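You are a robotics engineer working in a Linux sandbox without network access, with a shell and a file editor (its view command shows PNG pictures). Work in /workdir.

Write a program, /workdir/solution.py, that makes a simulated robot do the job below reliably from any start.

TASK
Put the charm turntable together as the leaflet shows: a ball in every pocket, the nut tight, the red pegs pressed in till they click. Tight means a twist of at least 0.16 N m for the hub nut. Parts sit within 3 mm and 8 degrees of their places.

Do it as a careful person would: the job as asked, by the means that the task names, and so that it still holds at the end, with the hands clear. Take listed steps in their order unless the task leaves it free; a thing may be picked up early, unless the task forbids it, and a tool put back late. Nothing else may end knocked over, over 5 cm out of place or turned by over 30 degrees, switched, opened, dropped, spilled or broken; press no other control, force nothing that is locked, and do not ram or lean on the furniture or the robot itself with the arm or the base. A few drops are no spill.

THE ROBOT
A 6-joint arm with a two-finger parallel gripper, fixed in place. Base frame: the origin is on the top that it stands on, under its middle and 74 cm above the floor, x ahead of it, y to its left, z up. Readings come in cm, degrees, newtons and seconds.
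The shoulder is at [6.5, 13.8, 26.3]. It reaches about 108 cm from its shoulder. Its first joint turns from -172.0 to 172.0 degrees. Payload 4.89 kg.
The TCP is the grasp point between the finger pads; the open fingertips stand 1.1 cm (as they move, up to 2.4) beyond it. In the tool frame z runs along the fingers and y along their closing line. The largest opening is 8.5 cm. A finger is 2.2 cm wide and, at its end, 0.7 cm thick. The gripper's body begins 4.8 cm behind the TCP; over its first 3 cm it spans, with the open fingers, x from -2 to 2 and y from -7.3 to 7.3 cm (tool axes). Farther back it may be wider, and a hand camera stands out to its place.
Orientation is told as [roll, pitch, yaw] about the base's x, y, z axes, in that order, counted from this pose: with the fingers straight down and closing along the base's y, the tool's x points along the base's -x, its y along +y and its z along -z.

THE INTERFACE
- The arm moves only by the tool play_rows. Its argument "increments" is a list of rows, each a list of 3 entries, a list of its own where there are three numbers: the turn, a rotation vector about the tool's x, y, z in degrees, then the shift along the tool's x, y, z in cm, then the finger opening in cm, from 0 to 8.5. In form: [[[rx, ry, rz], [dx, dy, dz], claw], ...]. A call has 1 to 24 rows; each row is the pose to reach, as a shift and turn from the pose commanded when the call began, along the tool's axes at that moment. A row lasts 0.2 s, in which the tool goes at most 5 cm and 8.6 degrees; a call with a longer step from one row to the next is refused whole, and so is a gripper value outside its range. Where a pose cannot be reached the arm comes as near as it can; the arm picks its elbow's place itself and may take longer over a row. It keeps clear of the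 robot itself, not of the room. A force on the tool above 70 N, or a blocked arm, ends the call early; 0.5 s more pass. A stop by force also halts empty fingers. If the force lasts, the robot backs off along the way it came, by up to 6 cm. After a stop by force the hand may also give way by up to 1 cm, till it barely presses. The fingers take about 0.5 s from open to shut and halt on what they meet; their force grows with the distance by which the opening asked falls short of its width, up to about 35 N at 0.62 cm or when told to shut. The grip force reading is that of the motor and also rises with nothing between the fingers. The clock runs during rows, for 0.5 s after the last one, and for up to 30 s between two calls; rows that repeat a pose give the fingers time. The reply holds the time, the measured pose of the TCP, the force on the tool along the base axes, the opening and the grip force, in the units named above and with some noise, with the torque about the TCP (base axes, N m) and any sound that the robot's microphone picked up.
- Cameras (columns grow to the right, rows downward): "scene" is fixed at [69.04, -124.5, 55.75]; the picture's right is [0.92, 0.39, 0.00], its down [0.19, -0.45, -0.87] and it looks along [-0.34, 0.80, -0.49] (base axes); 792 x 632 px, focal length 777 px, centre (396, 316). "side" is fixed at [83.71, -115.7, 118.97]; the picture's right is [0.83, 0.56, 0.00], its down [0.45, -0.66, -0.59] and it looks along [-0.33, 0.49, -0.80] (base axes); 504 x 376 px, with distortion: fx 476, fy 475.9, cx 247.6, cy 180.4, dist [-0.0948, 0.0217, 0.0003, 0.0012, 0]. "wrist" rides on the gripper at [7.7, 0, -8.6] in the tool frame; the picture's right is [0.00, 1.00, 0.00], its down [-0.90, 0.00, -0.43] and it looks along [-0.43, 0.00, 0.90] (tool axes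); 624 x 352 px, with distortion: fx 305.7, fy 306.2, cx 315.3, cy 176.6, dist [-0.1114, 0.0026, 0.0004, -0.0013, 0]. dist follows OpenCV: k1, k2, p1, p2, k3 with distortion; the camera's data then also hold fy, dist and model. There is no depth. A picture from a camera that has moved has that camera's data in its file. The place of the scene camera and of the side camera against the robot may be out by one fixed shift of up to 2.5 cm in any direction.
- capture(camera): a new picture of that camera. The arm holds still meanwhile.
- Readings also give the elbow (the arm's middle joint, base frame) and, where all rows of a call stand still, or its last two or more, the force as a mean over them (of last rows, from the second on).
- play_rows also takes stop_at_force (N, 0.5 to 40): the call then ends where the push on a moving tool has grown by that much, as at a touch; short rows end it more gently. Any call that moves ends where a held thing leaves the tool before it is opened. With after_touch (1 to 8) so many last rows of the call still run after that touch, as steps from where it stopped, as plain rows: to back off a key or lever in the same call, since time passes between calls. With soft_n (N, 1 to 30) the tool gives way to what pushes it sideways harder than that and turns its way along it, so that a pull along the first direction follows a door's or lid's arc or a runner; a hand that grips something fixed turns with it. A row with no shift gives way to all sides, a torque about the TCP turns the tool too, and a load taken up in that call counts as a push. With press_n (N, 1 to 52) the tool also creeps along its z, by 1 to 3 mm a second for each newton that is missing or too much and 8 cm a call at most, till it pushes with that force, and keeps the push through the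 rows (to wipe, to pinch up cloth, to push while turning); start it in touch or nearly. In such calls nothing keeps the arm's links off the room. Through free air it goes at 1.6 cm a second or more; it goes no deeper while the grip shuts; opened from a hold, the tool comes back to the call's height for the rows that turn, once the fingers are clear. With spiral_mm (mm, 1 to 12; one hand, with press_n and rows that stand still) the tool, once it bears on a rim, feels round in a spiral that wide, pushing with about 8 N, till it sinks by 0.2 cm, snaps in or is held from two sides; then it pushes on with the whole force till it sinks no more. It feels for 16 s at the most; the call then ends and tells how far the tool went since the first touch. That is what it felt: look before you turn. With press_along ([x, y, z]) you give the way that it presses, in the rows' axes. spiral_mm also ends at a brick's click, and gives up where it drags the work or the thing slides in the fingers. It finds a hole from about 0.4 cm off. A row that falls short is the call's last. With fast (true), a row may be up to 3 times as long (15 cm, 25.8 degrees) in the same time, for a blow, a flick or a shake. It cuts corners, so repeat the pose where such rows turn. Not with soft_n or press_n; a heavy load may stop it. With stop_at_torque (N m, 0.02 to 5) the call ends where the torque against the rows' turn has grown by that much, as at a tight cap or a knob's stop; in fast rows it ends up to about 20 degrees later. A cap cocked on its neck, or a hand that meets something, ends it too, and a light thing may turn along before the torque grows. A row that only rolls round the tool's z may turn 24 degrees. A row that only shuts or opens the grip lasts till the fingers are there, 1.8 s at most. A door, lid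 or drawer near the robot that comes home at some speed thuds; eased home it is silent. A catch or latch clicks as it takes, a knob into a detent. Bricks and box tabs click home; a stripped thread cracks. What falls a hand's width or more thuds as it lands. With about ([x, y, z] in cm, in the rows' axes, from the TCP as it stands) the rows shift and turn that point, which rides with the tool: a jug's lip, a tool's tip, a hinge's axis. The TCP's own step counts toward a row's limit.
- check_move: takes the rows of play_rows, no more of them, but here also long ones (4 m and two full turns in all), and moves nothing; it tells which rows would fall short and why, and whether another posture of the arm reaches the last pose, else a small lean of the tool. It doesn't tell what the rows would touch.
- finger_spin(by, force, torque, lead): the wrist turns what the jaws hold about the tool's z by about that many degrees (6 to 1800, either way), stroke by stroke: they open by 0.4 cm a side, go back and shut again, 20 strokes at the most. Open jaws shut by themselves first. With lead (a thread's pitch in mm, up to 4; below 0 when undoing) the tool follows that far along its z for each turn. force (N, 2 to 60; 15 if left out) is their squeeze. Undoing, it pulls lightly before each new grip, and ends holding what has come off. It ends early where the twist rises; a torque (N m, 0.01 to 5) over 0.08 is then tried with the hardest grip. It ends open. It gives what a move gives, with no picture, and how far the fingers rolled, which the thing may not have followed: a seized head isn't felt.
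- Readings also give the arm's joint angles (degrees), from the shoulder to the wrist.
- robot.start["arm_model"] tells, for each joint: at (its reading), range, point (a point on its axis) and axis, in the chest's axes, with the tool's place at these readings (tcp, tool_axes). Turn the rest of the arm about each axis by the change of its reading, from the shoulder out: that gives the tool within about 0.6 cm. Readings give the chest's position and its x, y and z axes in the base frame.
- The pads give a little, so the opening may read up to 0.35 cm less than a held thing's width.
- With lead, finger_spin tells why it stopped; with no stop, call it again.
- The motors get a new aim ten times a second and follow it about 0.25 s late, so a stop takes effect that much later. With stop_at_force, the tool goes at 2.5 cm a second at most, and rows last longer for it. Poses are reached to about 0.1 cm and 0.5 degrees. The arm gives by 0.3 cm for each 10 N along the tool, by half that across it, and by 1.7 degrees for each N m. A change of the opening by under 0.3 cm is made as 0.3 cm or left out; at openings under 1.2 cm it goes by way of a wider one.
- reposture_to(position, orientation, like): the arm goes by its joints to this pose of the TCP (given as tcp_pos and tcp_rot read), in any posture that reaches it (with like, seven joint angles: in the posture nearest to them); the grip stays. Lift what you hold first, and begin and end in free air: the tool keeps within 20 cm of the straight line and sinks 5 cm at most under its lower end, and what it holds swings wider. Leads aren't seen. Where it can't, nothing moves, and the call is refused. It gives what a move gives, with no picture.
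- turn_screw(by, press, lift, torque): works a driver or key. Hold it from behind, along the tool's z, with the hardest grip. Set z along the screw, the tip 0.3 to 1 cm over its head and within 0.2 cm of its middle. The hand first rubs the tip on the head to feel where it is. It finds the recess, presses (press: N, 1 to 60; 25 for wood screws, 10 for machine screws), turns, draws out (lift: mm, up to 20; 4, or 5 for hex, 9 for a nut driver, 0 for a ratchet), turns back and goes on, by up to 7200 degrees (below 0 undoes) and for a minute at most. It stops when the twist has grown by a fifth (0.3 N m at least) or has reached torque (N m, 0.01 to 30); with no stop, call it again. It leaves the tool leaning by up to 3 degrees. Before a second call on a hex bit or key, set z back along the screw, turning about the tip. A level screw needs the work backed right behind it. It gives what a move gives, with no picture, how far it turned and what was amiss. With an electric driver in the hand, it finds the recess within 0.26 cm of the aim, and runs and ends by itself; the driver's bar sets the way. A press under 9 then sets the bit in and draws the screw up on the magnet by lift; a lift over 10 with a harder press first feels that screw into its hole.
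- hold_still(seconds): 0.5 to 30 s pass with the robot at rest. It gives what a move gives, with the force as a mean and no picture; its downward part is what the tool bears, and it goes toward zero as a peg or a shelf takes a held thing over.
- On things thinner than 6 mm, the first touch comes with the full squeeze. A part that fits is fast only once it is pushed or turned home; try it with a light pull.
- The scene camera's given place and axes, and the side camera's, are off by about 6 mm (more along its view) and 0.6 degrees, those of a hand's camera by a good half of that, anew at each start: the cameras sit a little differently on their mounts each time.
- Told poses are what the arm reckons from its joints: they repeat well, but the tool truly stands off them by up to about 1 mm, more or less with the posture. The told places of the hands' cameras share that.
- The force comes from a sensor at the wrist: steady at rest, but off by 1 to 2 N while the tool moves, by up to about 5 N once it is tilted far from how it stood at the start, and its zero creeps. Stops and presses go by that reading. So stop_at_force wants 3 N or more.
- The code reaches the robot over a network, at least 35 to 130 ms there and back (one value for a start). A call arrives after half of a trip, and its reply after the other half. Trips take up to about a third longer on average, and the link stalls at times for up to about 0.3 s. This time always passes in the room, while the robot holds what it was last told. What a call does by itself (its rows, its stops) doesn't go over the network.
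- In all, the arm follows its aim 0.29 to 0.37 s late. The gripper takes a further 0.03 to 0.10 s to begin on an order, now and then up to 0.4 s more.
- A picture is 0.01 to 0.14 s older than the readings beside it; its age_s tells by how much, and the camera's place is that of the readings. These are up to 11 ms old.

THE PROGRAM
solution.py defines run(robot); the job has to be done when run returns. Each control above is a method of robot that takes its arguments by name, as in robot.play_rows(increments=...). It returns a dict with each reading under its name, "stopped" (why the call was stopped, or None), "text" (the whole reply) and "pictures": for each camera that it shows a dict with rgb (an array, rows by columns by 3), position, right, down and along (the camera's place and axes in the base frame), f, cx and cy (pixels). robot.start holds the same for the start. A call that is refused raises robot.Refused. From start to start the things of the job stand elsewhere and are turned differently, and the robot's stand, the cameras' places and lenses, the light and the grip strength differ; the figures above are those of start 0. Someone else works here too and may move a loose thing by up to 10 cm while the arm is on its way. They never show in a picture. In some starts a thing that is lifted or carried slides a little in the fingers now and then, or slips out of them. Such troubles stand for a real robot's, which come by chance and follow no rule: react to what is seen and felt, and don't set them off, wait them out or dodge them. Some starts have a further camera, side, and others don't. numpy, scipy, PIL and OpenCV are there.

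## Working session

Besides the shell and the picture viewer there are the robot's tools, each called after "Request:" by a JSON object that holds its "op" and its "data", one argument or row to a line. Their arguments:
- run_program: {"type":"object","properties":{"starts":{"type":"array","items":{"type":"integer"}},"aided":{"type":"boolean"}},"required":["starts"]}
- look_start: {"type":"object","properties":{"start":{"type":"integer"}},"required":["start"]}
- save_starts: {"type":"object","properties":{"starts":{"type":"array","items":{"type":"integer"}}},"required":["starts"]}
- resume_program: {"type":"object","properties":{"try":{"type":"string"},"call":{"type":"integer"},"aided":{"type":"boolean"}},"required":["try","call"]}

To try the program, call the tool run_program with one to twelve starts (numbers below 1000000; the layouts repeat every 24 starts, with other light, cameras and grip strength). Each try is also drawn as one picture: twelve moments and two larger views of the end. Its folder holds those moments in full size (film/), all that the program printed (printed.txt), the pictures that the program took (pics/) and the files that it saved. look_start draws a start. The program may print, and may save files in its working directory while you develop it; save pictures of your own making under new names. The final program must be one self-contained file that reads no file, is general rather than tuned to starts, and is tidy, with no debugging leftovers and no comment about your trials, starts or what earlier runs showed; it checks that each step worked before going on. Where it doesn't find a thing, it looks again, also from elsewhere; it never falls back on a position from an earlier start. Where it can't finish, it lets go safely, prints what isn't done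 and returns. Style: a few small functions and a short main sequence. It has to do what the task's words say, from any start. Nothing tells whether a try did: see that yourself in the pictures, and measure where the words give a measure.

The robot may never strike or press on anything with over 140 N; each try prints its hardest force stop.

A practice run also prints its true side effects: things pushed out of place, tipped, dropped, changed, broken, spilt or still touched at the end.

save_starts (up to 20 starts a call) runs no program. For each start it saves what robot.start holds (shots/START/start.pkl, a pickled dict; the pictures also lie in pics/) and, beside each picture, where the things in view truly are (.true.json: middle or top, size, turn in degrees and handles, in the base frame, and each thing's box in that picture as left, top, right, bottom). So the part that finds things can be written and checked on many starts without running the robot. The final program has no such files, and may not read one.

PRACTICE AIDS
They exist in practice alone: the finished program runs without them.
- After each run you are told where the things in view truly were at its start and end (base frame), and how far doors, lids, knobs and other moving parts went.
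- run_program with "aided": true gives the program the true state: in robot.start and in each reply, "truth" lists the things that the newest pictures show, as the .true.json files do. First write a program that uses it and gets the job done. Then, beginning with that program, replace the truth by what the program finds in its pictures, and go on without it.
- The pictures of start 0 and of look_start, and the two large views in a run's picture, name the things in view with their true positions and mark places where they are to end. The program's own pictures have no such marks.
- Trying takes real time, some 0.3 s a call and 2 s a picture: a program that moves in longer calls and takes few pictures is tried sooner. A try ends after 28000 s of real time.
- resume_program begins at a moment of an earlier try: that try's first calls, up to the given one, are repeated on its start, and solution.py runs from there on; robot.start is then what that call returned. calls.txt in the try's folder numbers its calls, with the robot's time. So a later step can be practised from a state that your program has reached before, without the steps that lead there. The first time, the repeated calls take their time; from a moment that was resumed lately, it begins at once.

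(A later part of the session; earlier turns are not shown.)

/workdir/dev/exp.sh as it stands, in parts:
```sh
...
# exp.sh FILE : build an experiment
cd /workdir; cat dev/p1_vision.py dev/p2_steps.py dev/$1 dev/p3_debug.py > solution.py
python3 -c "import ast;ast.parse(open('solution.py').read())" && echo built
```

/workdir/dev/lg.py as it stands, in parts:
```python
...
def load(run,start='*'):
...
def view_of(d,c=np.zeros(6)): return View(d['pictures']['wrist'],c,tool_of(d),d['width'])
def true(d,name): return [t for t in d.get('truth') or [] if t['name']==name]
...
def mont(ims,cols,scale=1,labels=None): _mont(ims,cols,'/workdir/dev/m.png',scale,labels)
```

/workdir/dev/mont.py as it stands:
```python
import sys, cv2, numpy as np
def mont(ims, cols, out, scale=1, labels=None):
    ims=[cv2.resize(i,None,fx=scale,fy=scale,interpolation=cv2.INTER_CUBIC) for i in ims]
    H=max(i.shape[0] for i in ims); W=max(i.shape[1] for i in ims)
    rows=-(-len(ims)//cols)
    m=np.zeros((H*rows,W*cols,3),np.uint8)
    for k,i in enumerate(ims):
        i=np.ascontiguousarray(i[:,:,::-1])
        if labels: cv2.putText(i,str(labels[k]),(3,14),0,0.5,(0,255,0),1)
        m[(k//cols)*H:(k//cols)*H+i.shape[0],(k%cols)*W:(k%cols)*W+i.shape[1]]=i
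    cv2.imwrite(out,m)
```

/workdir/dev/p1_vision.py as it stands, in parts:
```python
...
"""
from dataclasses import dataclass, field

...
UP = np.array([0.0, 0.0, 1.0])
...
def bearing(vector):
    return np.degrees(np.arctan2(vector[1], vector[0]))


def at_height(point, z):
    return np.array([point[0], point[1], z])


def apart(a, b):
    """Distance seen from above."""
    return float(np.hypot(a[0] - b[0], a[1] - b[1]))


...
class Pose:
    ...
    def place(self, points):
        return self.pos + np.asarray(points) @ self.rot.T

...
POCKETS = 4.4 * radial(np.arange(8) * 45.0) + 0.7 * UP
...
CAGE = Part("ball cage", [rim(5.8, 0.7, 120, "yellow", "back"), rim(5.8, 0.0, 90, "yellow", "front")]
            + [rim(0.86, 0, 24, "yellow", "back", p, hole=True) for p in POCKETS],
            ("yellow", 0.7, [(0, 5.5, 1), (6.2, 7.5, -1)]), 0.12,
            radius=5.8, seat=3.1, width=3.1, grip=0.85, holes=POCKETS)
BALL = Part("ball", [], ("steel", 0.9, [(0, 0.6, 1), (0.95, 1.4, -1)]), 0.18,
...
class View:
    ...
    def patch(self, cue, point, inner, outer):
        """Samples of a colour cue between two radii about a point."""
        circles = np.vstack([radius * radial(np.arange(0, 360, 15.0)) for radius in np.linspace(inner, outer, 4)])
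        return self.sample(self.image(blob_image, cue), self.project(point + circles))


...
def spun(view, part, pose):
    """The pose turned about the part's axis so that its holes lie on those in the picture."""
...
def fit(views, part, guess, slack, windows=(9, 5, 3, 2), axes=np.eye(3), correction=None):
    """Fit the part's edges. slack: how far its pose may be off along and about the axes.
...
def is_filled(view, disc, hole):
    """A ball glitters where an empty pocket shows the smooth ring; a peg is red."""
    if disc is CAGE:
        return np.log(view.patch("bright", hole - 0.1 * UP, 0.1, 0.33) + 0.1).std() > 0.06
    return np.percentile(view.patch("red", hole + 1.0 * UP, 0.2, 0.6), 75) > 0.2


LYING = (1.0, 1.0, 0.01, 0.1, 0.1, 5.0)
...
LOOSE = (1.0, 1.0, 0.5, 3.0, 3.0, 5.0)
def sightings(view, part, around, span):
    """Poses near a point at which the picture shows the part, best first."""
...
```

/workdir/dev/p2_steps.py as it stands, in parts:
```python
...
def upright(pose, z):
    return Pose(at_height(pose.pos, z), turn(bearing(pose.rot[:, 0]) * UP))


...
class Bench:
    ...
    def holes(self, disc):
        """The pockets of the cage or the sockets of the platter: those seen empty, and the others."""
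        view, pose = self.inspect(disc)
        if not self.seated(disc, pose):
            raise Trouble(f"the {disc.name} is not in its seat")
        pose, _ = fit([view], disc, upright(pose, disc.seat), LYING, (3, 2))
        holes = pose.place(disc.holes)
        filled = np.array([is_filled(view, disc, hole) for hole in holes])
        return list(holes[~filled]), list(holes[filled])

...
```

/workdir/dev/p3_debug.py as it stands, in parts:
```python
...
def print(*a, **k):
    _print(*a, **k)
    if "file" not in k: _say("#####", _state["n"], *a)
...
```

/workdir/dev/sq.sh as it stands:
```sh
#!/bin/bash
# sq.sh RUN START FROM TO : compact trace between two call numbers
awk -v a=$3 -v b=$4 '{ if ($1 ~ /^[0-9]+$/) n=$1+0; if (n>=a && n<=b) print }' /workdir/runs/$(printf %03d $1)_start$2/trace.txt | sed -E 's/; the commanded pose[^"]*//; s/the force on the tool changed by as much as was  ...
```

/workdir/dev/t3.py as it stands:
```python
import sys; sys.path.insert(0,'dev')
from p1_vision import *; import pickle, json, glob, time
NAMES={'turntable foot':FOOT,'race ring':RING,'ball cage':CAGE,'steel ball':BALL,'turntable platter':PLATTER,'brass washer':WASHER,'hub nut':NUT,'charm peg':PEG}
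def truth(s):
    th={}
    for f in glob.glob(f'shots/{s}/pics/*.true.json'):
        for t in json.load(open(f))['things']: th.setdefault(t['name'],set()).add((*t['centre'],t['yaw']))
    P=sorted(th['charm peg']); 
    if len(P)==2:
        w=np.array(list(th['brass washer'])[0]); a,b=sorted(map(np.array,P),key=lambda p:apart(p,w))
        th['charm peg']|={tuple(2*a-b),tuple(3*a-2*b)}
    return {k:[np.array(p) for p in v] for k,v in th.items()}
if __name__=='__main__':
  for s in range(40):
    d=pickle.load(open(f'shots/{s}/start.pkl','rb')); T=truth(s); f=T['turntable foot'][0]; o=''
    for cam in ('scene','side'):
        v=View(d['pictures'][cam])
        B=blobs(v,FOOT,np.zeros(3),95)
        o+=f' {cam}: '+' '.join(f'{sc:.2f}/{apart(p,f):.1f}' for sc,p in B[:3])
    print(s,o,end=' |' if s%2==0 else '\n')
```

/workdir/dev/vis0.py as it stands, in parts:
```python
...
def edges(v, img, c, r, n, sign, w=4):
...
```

View /workdir/dev/m.png

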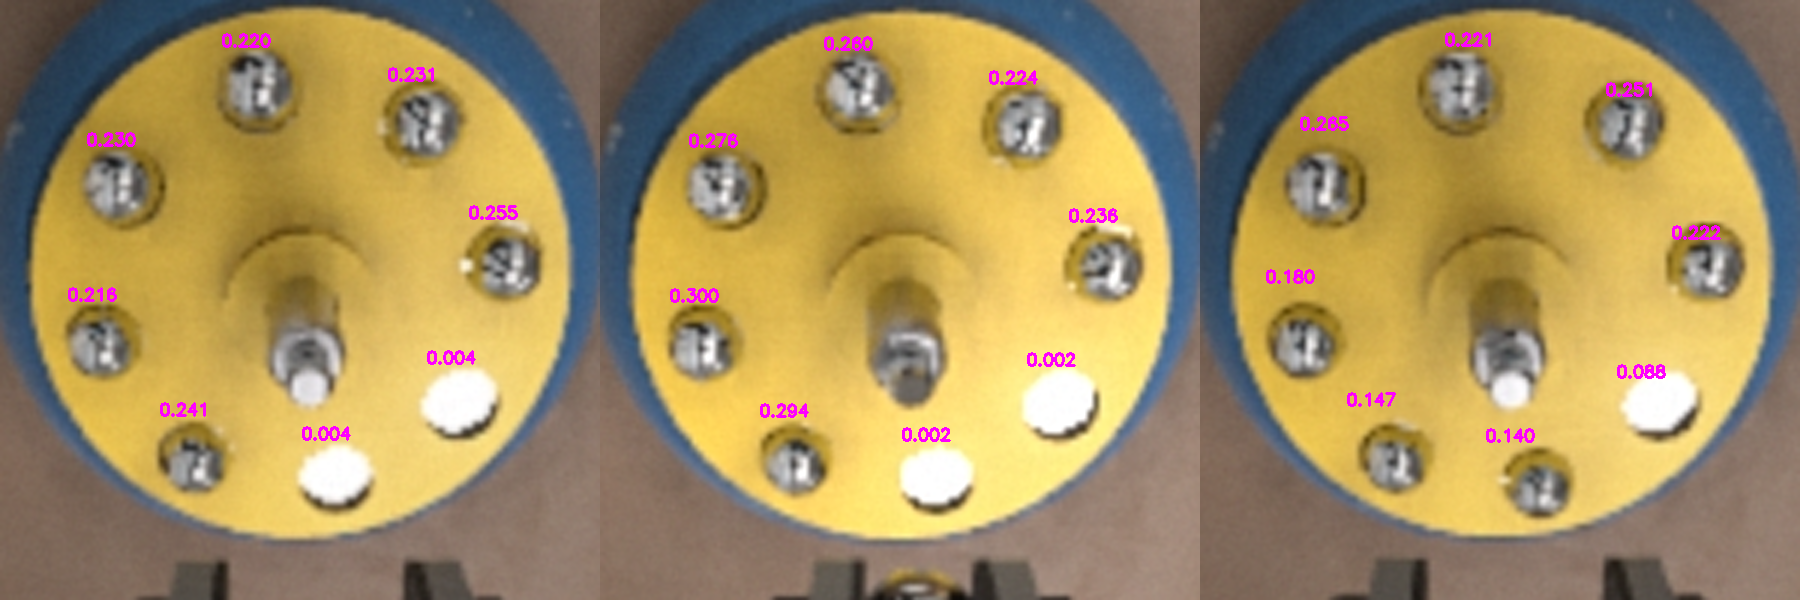

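```bash
cd /workdir && cat > dev/t23.py <<'E'
exec(open('/workdir/dev/lg.py').read())
import os
out=[]
for run in sorted(glob.glob('/workdir/runs/*_start*')):
    n,s=re.match(r'.*/(\d+)_start(\d+)',run).groups()
    if not os.path.exists(run+'/log.pkl') or not os.path.exists(run+'/trace.txt'): continue
    txt=open(run+'/trace.txt').read()
    if 'fit_ball' not in txt or 'fit calibrate' not in txt: continue
    try: L,c=load(n,s)
    except Exception as e: print(run,e); continue
    k=0
    for i,(t,d) in enumerate(L):
        if 'fit_ball' in t and 'inspect' in t and true(d,'ball cage'):
            cg=true(d,'ball cage')[0]; ax=at_height(cg['centre'],3.1)
            if abs(cg['centre'][2]-3.9)>0.2: continue
            balls=[b['centre'] for b in true(d,'steel ball') if apart(b['centre'],ax)<6]
            p=dict(d['pictures']['wrist']); p['rgb']=cv2.imencode('.png',p['rgb'])[1]
            out.append(dict(run=n,s=s,i=i,c=c,d={'pictures':{'wrist':p},'tcp_pos':d['tcp_pos'],'tcp_rot':d['tcp_rot'],'width':d['width']},ax=ax,balls=balls,cg=cg)); k+=1
    print(n,s,k,end='; ')
pickle.dump(out,open('/workdir/dev/cages.pkl','wb')); print(len(out)); print(out[-1]['cg'],out[-1]['balls'])
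E
python3 dev/t23.py
```

```text
013 3 0; 015 2 0; 015 5 0; 015 6 0; 017 1 0; 017 11 0; 017 14 0; 017 2 0; 017 8 0; 019 0 21; 019 14 24; 019 2 23; 019 35 21; 020 14 17; 020 2 17; 020 35 15; 021 0 17; 021 14 17; 021 2 17; 021 35 17; 026 0 17; 026 14 17; 026 35 17; 026 9 17; 029 1 17; 029 10 17; 029 11 17; 029 3 17; 029 5 17; 029 6 18; 029 7 17; 033 13 17; 033 15 15; 033 4 17; 443
{'name': 'ball cage', 'centre': [27.5, -47.9, 3.9], 'size': [11.6, 11.6, 1.5], 'yaw': -101.0, 'tilt': 0, 'foot_top_z': [3.1, 4.6]} [[31.2, -45.4, 3.9], [23.2, -47.1, 3.9], [26.6, -52.2, 3.9], [30.0, -51.6, 3.9], [31.8, -48.7, 3.9], [28.4, -43.6, 3.9], [25.1, -44.3, 3.9], [23.9, -50.3, 3.9]]
```

```bash
cd /workdir && cat > dev/t24.py <<'E'
exec(open('/workdir/dev/lg.py').read())
D=pickle.load(open('/workdir/dev/cages.pkl','rb'))
R=[]
for e in D:
    d=e['d']; d['pictures']['wrist']['rgb']=cv2.imdecode(d['pictures']['wrist']['rgb'],1)
    v=view_of(d,e['c']); S=sightings(v,CAGE,e['ax'],3)
    d['pictures']['wrist']['rgb']=None
    if not S: print('none',e['run'],e['s'],e['i']); continue
    p0=S[0]; p,_=fit([v],CAGE,upright(p0,3.1),LYING,(3,2)); q=spun(v,CAGE,p)
    err=lambda P:(bearing(P.rot[:,0])-e['cg']['yaw']+22.5)%45-22.5
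    R.append(dict(run=e['run'],s=e['s'],i=e['i'],p0=p0.pos,tilt=p0.tilt,p=(p.pos,p.rot),errs=(err(p),err(q)),n=len(e['balls'])))
pickle.dump(R,open('/workdir/dev/cages_r.pkl','wb'))
E=np.array([r['errs'] for r in R]); N=np.array([r['n'] for r in R])
for n in range(9): print(n,(N==n).sum(),np.abs(E[N==n]).mean(0).round(2),np.abs(E[N==n]).max(0).round(2))
print([(r['run'],r['s'],r['i'],r['n'],np.round(r['errs'],1).tolist()) for r in R if max(np.abs(r['errs']))>2.5])
print('tilt max',sorted(round(r['tilt'],1) for r in R)[-8:], 'z',np.percentile([r['p0'][2] for r in R],[0,1,50,99,100]))
E
time python3 dev/t24.py
```

```text
none 029 6 67
0 25 [0.32 0.64] [0.78 2.08]
1 50 [0.34 0.86] [0.98 2.05]
2 50 [0.35 0.93] [1.05 1.75]
3 50 [0.38 0.83] [0.93 1.61]
4 50 [0.41 0.68] [1.01 1.64]
5 54 [0.38 0.51] [1.   1.43]
6 79 [1.42 0.5 ] [4.71 1.45]
7 46 [1.51 0.47] [4.41 1.18]
8 38 [2.76 0.51] [5.22 1.44]
[('019', '14', 58, 7, [3.1, 0.1]), ('019', '14', 62, 6, [3.8, 0.8]), ('019', '14', 73, 6, [3.3, 0.3]), ('019', '14', 99, 6, [3.3, 0.3]), ('019', '14', 109, 6, [3.3, 0.3]), ('019', '14', 120, 7, [3.7, -0.8]), ('019', '2', 80, 6, [3.8, 0.8]), ('019', '2', 87, 6, [3.6, 0.6]), ('019', '2', 91, 6, [3.9, -0.6]), ('019', '2', 95, 6, [4.2, -0.3]), ('019', '35', 55, 6, [-4.5, -0.0]), ('019', '35', 59, 6, [-4.3, -1.3]), ('019', '35', 63, 6, [-4.4, -1.4]), ('019', '35', 67, 6, [-4.4, -1.4]), ('019', '35', 71, 6, [-4.3, -1.3]), ('019', '35', 75, 6, [-4.4, -1.4]), ('019', '35', 79, 6, [-4.4, -1.4]), ('019', '35', 83, 6, [-4.7, -0.2]), ('019', '35', 87, 6, [-4.7, -0.2]), ('020', '14', 62, 8, [4.4, 1.4]), ('020', '35', 59, 7, [-4.4, 0.1]), ('021', '0', 65, 7, [3.5, 0.5]), ('021', '0', 70, 8, [3.0, 0.0]), ('021', '0', 71, 8, [4.1, -0.4]), ('021', '14', 65, 8, [-3.5, -0.5]), ('021', '2', 62, 7, [3.6,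 0.6]), ('021', '2', 65, 8, [3.3, 0.3]), ('021', '35', 67, 8, [4.6, 0.1]), ('026', '0', 61, 7, [3.1, 0.1]), ('026', '0', 66, 8, [3.0, -0.0]), ('026', '14', 65, 8, [-4.5, 0.0]), ('026', '35', 66, 8, [-4.1, 0.4]), ('026', '9', 63, 7, [3.1, 0.1]), ('026', '9', 68, 8, [3.4, 0.4]), ('029', '1', 68, 8, [3.2, 0.2]), ('029', '1', 69, 8, [-3.7, -0.7]), ('029', '10', 60, 6, [4.1, -0.4]), ('029', '10', 64, 7, [4.0, -0.5]), ('029', '10', 69, 8, [3.8, -0.7]), ('029', '10', 70, 8, [3.1, 0.1]), ('029', '11', 61, 7, [-3.4, -0.4]), ('029', '11', 64, 8, [-3.6, -0.6]), ('029', '11', 65, 8, [-3.6, 0.9]), ('029', '3', 65, 8, [-5.2, -0.7]), ('029', '5', 59, 6, [2.9, -0.1]), ('029', '5', 72, 8, [4.2, 1.2]), ('029', '6', 71, 8, [-4.3, 0.2]), ('033', '13', 77, 6, [3.1, 0.1]), ('033', '13', 95, 8, [-4.8, -0.3]), ('033', '4', 78, 7, [3.9, 0.9]), ('033', '4', 81, 8, [3.8, 0.8]), ('033', '4', 82, 8, [-3.0, 0.0])]
tilt max [3.4, 3.5, 3.6, 3.6, 3.6, 3.6, 3.7, 3.9] z [3.02379687 3.03446017 3.09992949 3.22653627 3.24867833]
real	0m56.695s
user	0m53.653s
sys	0m0.190s
```

```bash
cd /workdir && cat > dev/t25.py <<'E'
exec(open('/workdir/dev/lg.py').read())
from dataclasses import replace
D=pickle.load(open('/workdir/dev/cages.pkl','rb'))
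R=[];F=[]
CAGE.share=0.3
for e in D:
    d=e['d']; d['pictures']['wrist']['rgb']=cv2.imdecode(d['pictures']['wrist']['rgb'],1)
    v=view_of(d,e['c']); S=sightings(v,CAGE,e['ax'],3)
    d['pictures']['wrist']['rgb']=None
    p0=S[0]; share=fit([v],CAGE,p0,LOOSE,(2,))[1]
    q=spun(v,CAGE,upright(p0,3.1))
    H=q.place(POCKETS); tf=np.array([any(apart(h,b)<0.8 for b in e['balls']) for h in H])
    for h,t in zip(H,tf):
        x=np.log(v.patch("bright", h - 0.1 * UP, 0.1, 0.33) + 0.1)
        x2=np.log(v.patch("bright", h + 0.1 * UP, 0.1, 0.4) + 0.1)
        F.append((t,x.std(),np.subtract(*np.percentile(x,[75,25])),x2.std(),np.subtract(*np.percentile(x2,[75,25])),np.median(v.patch('detail',h,0.1,0.4)),np.median(v.patch('yellow',h,0.62,0.72))))
    p,_=fit([v],replace(CAGE,edges=CAGE.edges[:2]+[x for x,g in zip(CAGE.edges[2:],tf) if not g]),q,LYING,(3,2))
    err=lambda P:(bearing(P.rot[:,0])-e['cg']['yaw']+22.5)%45-22.5
    R.append((len(e['balls']),share,err(q),err(p),apart(p.pos,e['ax']),apart(q.pos,e['ax'])))
R=np.array(R);F=np.array(F,float)
for n in range(9):
    r=R[R[:,0]==n]; print(n,len(r),'share',r[:,1].min().round(2),r[:,1].mean().round(2),'spin',np.abs(r[:,2:4]).mean(0).round(2),np.abs(r[:,2:4]).max(0).round(2),r[:,4:].max(0).round(2))
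for k in range(1,F.shape[1]): print(k,'filled',np.percentile(F[F[:,0]==1,k],[0,0.2,1,50]).round(3),'empty',np.percentile(F[F[:,0]==0,k],[50,99,99.8,100]).round(3))
E
time python3 dev/t25.py
```

```text
0 25 share 0.94 0.99 spin [0.64 0.32] [2.07 0.78] [0.19 0.19]
1 50 share 0.87 0.96 spin [0.86 0.34] [2.04 0.97] [0.2 0.2]
2 50 share 0.86 0.92 spin [0.9  0.32] [1.75 1.05] [0.2  0.19]
3 50 share 0.81 0.89 spin [0.81 0.33] [1.58 0.85] [0.21 0.21]
4 50 share 0.77 0.85 spin [0.64 0.36] [1.72 0.89] [0.2  0.21]
5 54 share 0.7 0.8 spin [0.47 0.3 ] [1.12 0.92] [0.22 0.22]
6 79 share 0.66 0.74 spin [0.48 0.23] [1.38 0.86] [0.2 0.2]
7 46 share 0.65 0.73 spin [0.49 0.34] [1.18 0.77] [0.24 0.23]
8 39 share 0.6 0.7 spin [0.47 0.47] [1.27 1.68] [0.2 0.2]
1 filled [0.101 0.116 0.132 0.238] empty [0.016 0.035 0.04  0.045]
2 filled [0.113 0.138 0.159 0.332] empty [0.021 0.055 0.063 0.067]
3 filled [0.117 0.127 0.141 0.243] empty [0.027 0.099 0.106 0.127]
4 filled [0.146 0.16  0.174 0.346] empty [0.025 0.061 0.071 0.079]
5 filled [0.048 0.05  0.054 0.105] empty [0.005 0.015 0.018 0.019]
6 filled [0.138 0.154 0.175 0.252] empty [0.052 0.127 0.138 0.142]
real	1m5.501s
user	1m0.893s
sys	0m0.269s
```

```bash
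cd /workdir && python3 - <<'E'
import re
p='dev/p1_vision.py'; s=open(p).read()
s=s.replace("from dataclasses import dataclass, field","from dataclasses import dataclass, field, replace")
s=s.replace("radius=5.8, seat=3.1, width=3.1, grip=0.85, holes=POCKETS)","radius=5.8, seat=3.1, width=3.1, grip=0.85, holes=POCKETS, share=0.45)")
s=s.replace('''        return np.log(view.patch("bright", hole - 0.1 * UP, 0.1, 0.33) + 0.1).std() > 0.06
''','''        spread = np.log(view.patch("bright", hole - 0.1 * UP, 0.1, 0.33) + 0.1).std()
        return spread * np.median(view.patch("detail", hole, 0.1, 0.4)) > 0.002
''')
open(p,'w').write(s)
p='dev/p2_steps.py'; s=open(p).read()
s=s.replace('''        pose, _ = fit([view], disc, upright(pose, disc.seat), LYING, (3, 2))
        holes = pose.place(disc.holes)
        filled = np.array([is_filled(view, disc, hole) for hole in holes])
''','''        pose = spun(view, disc, upright(pose, disc.seat))
        filled = np.array([is_filled(view, disc, hole) for hole in pose.place(disc.holes)])
        bare = replace(disc, edges=disc.edges[:2] + [edge for edge, full in zip(disc.edges[2:], filled) if not full])
        holes = fit([view], bare, pose, LYING, (3, 2))[0].place(disc.holes)
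''')
open(p,'w').write(s)
E
cat runs/033_start4/printed.txt; grep -n "DROP platter" runs/033_start4/trace.txt; X=NOTHING dev/sq.sh 33 4 340 460 | grep -vE "tm|rise" | tail -60
```

```text
race ring: the race ring is not in the fingers
DROP ball cage 7.0
ball cage: the ball cage is not in the fingers
DROP platter 2.7
platter: the platter is not in the fingers
platter: the platter was not found
Not done: platter
437:##### 343 DROP platter 2.7
384 PIC 102 fos>take>locate>cl>look
387 PIC 103 fos>take>locate>cl>look
389 PIC 104 fos>take>locate>cl>look
391 fos>take>locate>find>survey>move 6  [26.21, -30.4, 29.96] [0.0, 0.1, -77.7] F [-0.1, 0.5, 0.1] w 5.11 0.0 
392 PIC 105 fos>take>locate>find>survey>look
393 fos>take>locate>find>survey>move 6  [32.94, -44.86, 30.03] [0.3, 0.0, -74.0] F [-0.7, 0.6, 0.0] w 5.11 0.1 
394 PIC 106 fos>take>locate>find>survey>look
395 fos>take>locate>find>survey>move 6  [39.51, -59.46, 30.04] [-0.4, -0.1, -72.0] F [0.3, 1.0, 0.4] w 5.11 0.0 
396 PIC 107 fos>take>locate>find>survey>look
397 fos>take>locate>find>survey>move 5  [44.4, -70.41, 29.98] [-0.1, 0.2, -71.1] F [-1.0, 0.9, 0.6] w 5.11 0.0 
398 PIC 108 fos>take>locate>find>survey>look
399 fos>take>locate>find>survey>move 23  [33.55, -75.47, 29.97] [-0.5, -0.2, 80.8] F [-0.6, 1.0, 0.5] w 5.11 0.0 
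400 PIC 109 fos>take>locate>find>survey>look
401 fos>take>locate>find>survey>move 6  [26.94, -60.73, 29.96] [0.1, 0.2, 76.7] F [-0.9, -0.1, 0.6] w 5.11 0.1 
402 PIC 110 fos>take>locate>find>survey>look
403 fos>take>locate>find>survey>move 5  [20.21, -46.23, 29.96] [0.0, -0.1, 71.3] F [-0.8, -1.2, 0.4] w 5.11 0.1 
404 PIC 111 fos>take>locate>find>survey>look
405 fos>take>locate>find>survey>move 5  [14.59, -33.51, 30.02] [0.0, 0.0, 61.3] F [-1.0, -1.1, 0.5] w 5.11 0.0 
406 PIC 112 fos>take>locate>find>survey>look
408 PIC 113 fos>take>locate>cl>look
410 PIC 114 fos>take>locate>cl>look
412 fos>take>locate>find>survey>move 9  [39.04, -24.56, 30.0] [0.2, -0.1, -55.4] F [-0.9, -0.3, 0.7] w 5.11 0.1 
413 PIC 115 fos>take>locate>find>survey>look
414 fos>take>locate>find>survey>move 6  [45.56, -39.22, 30.04] [-0.1, -0.1, -58.5] F [-1.4, 0.4, 0.8] w 5.11 0.0 
415 PIC 116 fos>take>locate>find>survey>look
416 fos>take>locate>find>survey>move 6  [52.18, -53.8, 29.92] [-0.2, 0.1, -60.4] F [-0.5, 0.4, 0.6] w 5.11 0.0 
417 PIC 117 fos>take>locate>find>survey>look
418 fos>take>locate>find>survey>move 5  [57.14, -64.56, 30.01] [0.2, 0.3, -60.9] F [-0.5, 0.7, 0.4] w 5.11 0.1 
419 PIC 118 fos>take>locate>find>survey>look
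420 fos>take>locate>find>survey>move 20  [20.66, -81.09, 30.04] [-0.3, 0.5, 70.7] F [-0.5, 0.2, 0.9] w 5.11 0.1 
421 PIC 119 fos>take>locate>find>survey>look
422 fos>take>locate>find>survey>move 6  [14.09, -66.52, 30.04] [0.0, -0.4, 65.5] F [-1.1, 0.0, 0.8] w 5.11 0.0 
423 PIC 120 fos>take>locate>find>survey>look
424 fos>take>locate>find>survey>move 6  [7.59, -52.0, 29.98] [0.1, 0.3, 56.9] F [-0.2, -0.1, 0.3] w 5.11 0.1 
425 PIC 121 fos>take>locate>find>survey>look
426 fos>take>locate>find>survey>move 5  [3.65, -44.28, 30.05] [-0.2, -0.2, 49.4] F [-0.4, -0.8, 0.0] w 5.11 0.1 ["out of reach, approached as far as the arm can: row
427 PIC 122 fos>take>locate>find>survey>look
429 PIC 123 fos>take>locate>cl>look
431 PIC 124 fos>take>locate>cl>look
433 fos>take>locate>find>survey>move 9  [5.84, -42.9, 29.95] [0.5, -0.1, -108.6] F [-1.0, -0.3, 1.1] w 5.11 0.0 ["out of reach, approached as far as the arm can: row
434 PIC 125 fos>take>locate>find>survey>look
435 fos>take>locate>find>survey>move 5  [9.28, -55.64, 29.85] [-0.6, 0.3, -100.5] F [-0.5, 0.1, 0.6] w 5.11 0.0 
436 PIC 126 fos>take>locate>find>survey>look
437 fos>take>locate>find>survey>move 6  [15.76, -70.16, 30.16] [0.2, -0.2, -92.9] F [-0.7, 1.0, 0.7] w 5.11 0.0 
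438 PIC 127 fos>take>locate>find>survey>look
439 fos>take>locate>find>survey>move 5  [20.66, -81.06, 30.01] [0.0, 0.0, -89.3] F [-1.0, 0.8, 0.4] w 5.11 0.1 
440 PIC 128 fos>take>locate>find>survey>look
441 fos>take>locate>find>survey>move 23  [51.07, -69.13, 29.94] [0.2, 0.3, 64.3] F [-1.2, -0.2, -0.4] w 5.11 0.1 
442 fos>take>locate>find>survey>move 6  [57.22, -64.66, 30.09] [-0.2, -0.1, 98.8] F [-1.5, -0.4, 0.5] w 5.11 0.1 
443 PIC 129 fos>take>locate>find>survey>look
444 fos>take>locate>find>survey>move 6  [50.49, -50.02, 29.94] [-0.1, 0.4, 100.2] F [-0.6, 0.4, -0.1] w 5.11 0.0 
445 PIC 130 fos>take>locate>find>survey>look
446 fos>take>locate>find>survey>move 6  [43.94, -35.6, 30.12] [0.0, -0.3, 101.9] F [-0.7, -0.7, 0.5] w 5.11 0.0 
447 PIC 131 fos>take>locate>find>survey>look
448 fos>take>locate>find>survey>move 5  [38.23, -22.72, 30.03] [-0.1, 0.0, 104.9] F [-0.1, 0.1, 0.5] w 5.11 0.1 
449 PIC 132 fos>take>locate>find>survey>look
452 PIC 133 fos>take>locate>cl>look
454 PIC 134 fos>take>locate>cl>look
##### 454 platter: the platter was not found
##### 454 Not done: platter
```

```bash
cd /workdir && X=NOTHING dev/sq.sh 33 4 343 384 | grep -vE "tm|rise" | head -30; cat > dev/t22.py <<'E'
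exec(open('/workdir/dev/lg.py').read())
L,c=load(33,4)
ims=[]
for i in (102,103,104,111):
    t,d=L[i]; ims.append(d['pictures']['wrist']['rgb']); print(true(d,'turntable platter'))
L,c=load(33,12)
print(len(L))
for i in (-2,-1):
    t,d=L[i]; ims.append(d['pictures']['wrist']['rgb']); print(t,true(d,'race ring'))
mont(ims,3)
E
python3 dev/t22.py
```

```text
##### 343 DROP platter 2.7
344 fos>dropping>move 9  [26.6, -44.49, 15.07] [0.1, 0.2, -85.0] F [-1.2, 1.1, -2.0] w 3.88 32.7 
345 fos>dropping>move 3  [26.99, -45.87, 15.07] [0.1, 0.3, -85.0] F [-1.7, 0.2, 0.6] w 5.4 0.1 
##### 345 platter: the platter is not in the fingers
348 PIC 86 recover>measure_axis>find_turntable>look
350 PIC 87 recover>measure_axis>find_turntable>look
352 PIC 88 recover>measure_axis>look
355 PIC 89 recover>measure_axis>look
     fit measure_axis ball cage [ 27.67 -47.96   3.01] tilt 0.0 share 0.42 moved [-0.03  0.08 -0.09] [[27.5, -48.0, 3.9], [3.1, 4.6], 0)] 
357 PIC 90 fos>inspect>look
     inspect platter None
359 PIC 91 fos>take>locate>cl>look
361 PIC 92 fos>take>locate>cl>look
363 PIC 93 fos>take>locate>cl>look
365 PIC 94 fos>take>locate>cl>look
367 PIC 95 fos>take>locate>cl>look
369 PIC 96 fos>take>locate>cl>look
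371 PIC 97 fos>take>locate>cl>look
373 PIC 98 fos>take>locate>cl>look
375 PIC 99 fos>take>locate>cl>look
378 PIC 100 fos>take>locate>cl>look
381 PIC 101 fos>take>locate>cl>look
384 PIC 102 fos>take>locate>cl>look
[{'name': 'turntable platter', 'centre': [25.7, -40.9, 5.7], 'size': [15.6, 15.6, 2.6], 'yaw': 61.0, 'tilt': 36, 'foot_top_z': [-1.9, 13.2]}]
[{'name': 'turntable platter', 'centre': [25.7, -40.9, 5.7], 'size': [15.6, 15.6, 2.6], 'yaw': 61.0, 'tilt': 36, 'foot_top_z': [-1.9, 13.2]}]
[{'name': 'turntable platter', 'centre': [25.7, -40.9, 5.7], 'size': [15.6, 15.6, 2.6], 'yaw': 61.0, 'tilt': 36, 'foot_top_z': [-1.9, 13.2]}]
[{'name': 'turntable platter', 'centre': [25.7, -40.9, 5.7], 'size': [15.6, 15.6, 2.6], 'yaw': 61.0, 'tilt': 36, 'foot_top_z': [-1.9, 13.2]}]
101
304 fit_ring>take>locate>find>follow_hints>close_look>look [{'name': 'race ring', 'centre': [25.6, -63.5, 0.8], 'size': [11.4, 11.4, 0.5], 'yaw': 91.0, 'tilt': 6, 'foot_top_z': [-0.1, 1.8]}]
307 fit_ring>take>locate>find>follow_hints>close_look>look [{'name': 'race ring', 'centre': [25.6, -63.5, 0.8], 'size': [11.4, 11.4, 0.5], 'yaw': 91.0, 'tilt': 6, 'foot_top_z': [-0.1, 1.8]}]
```

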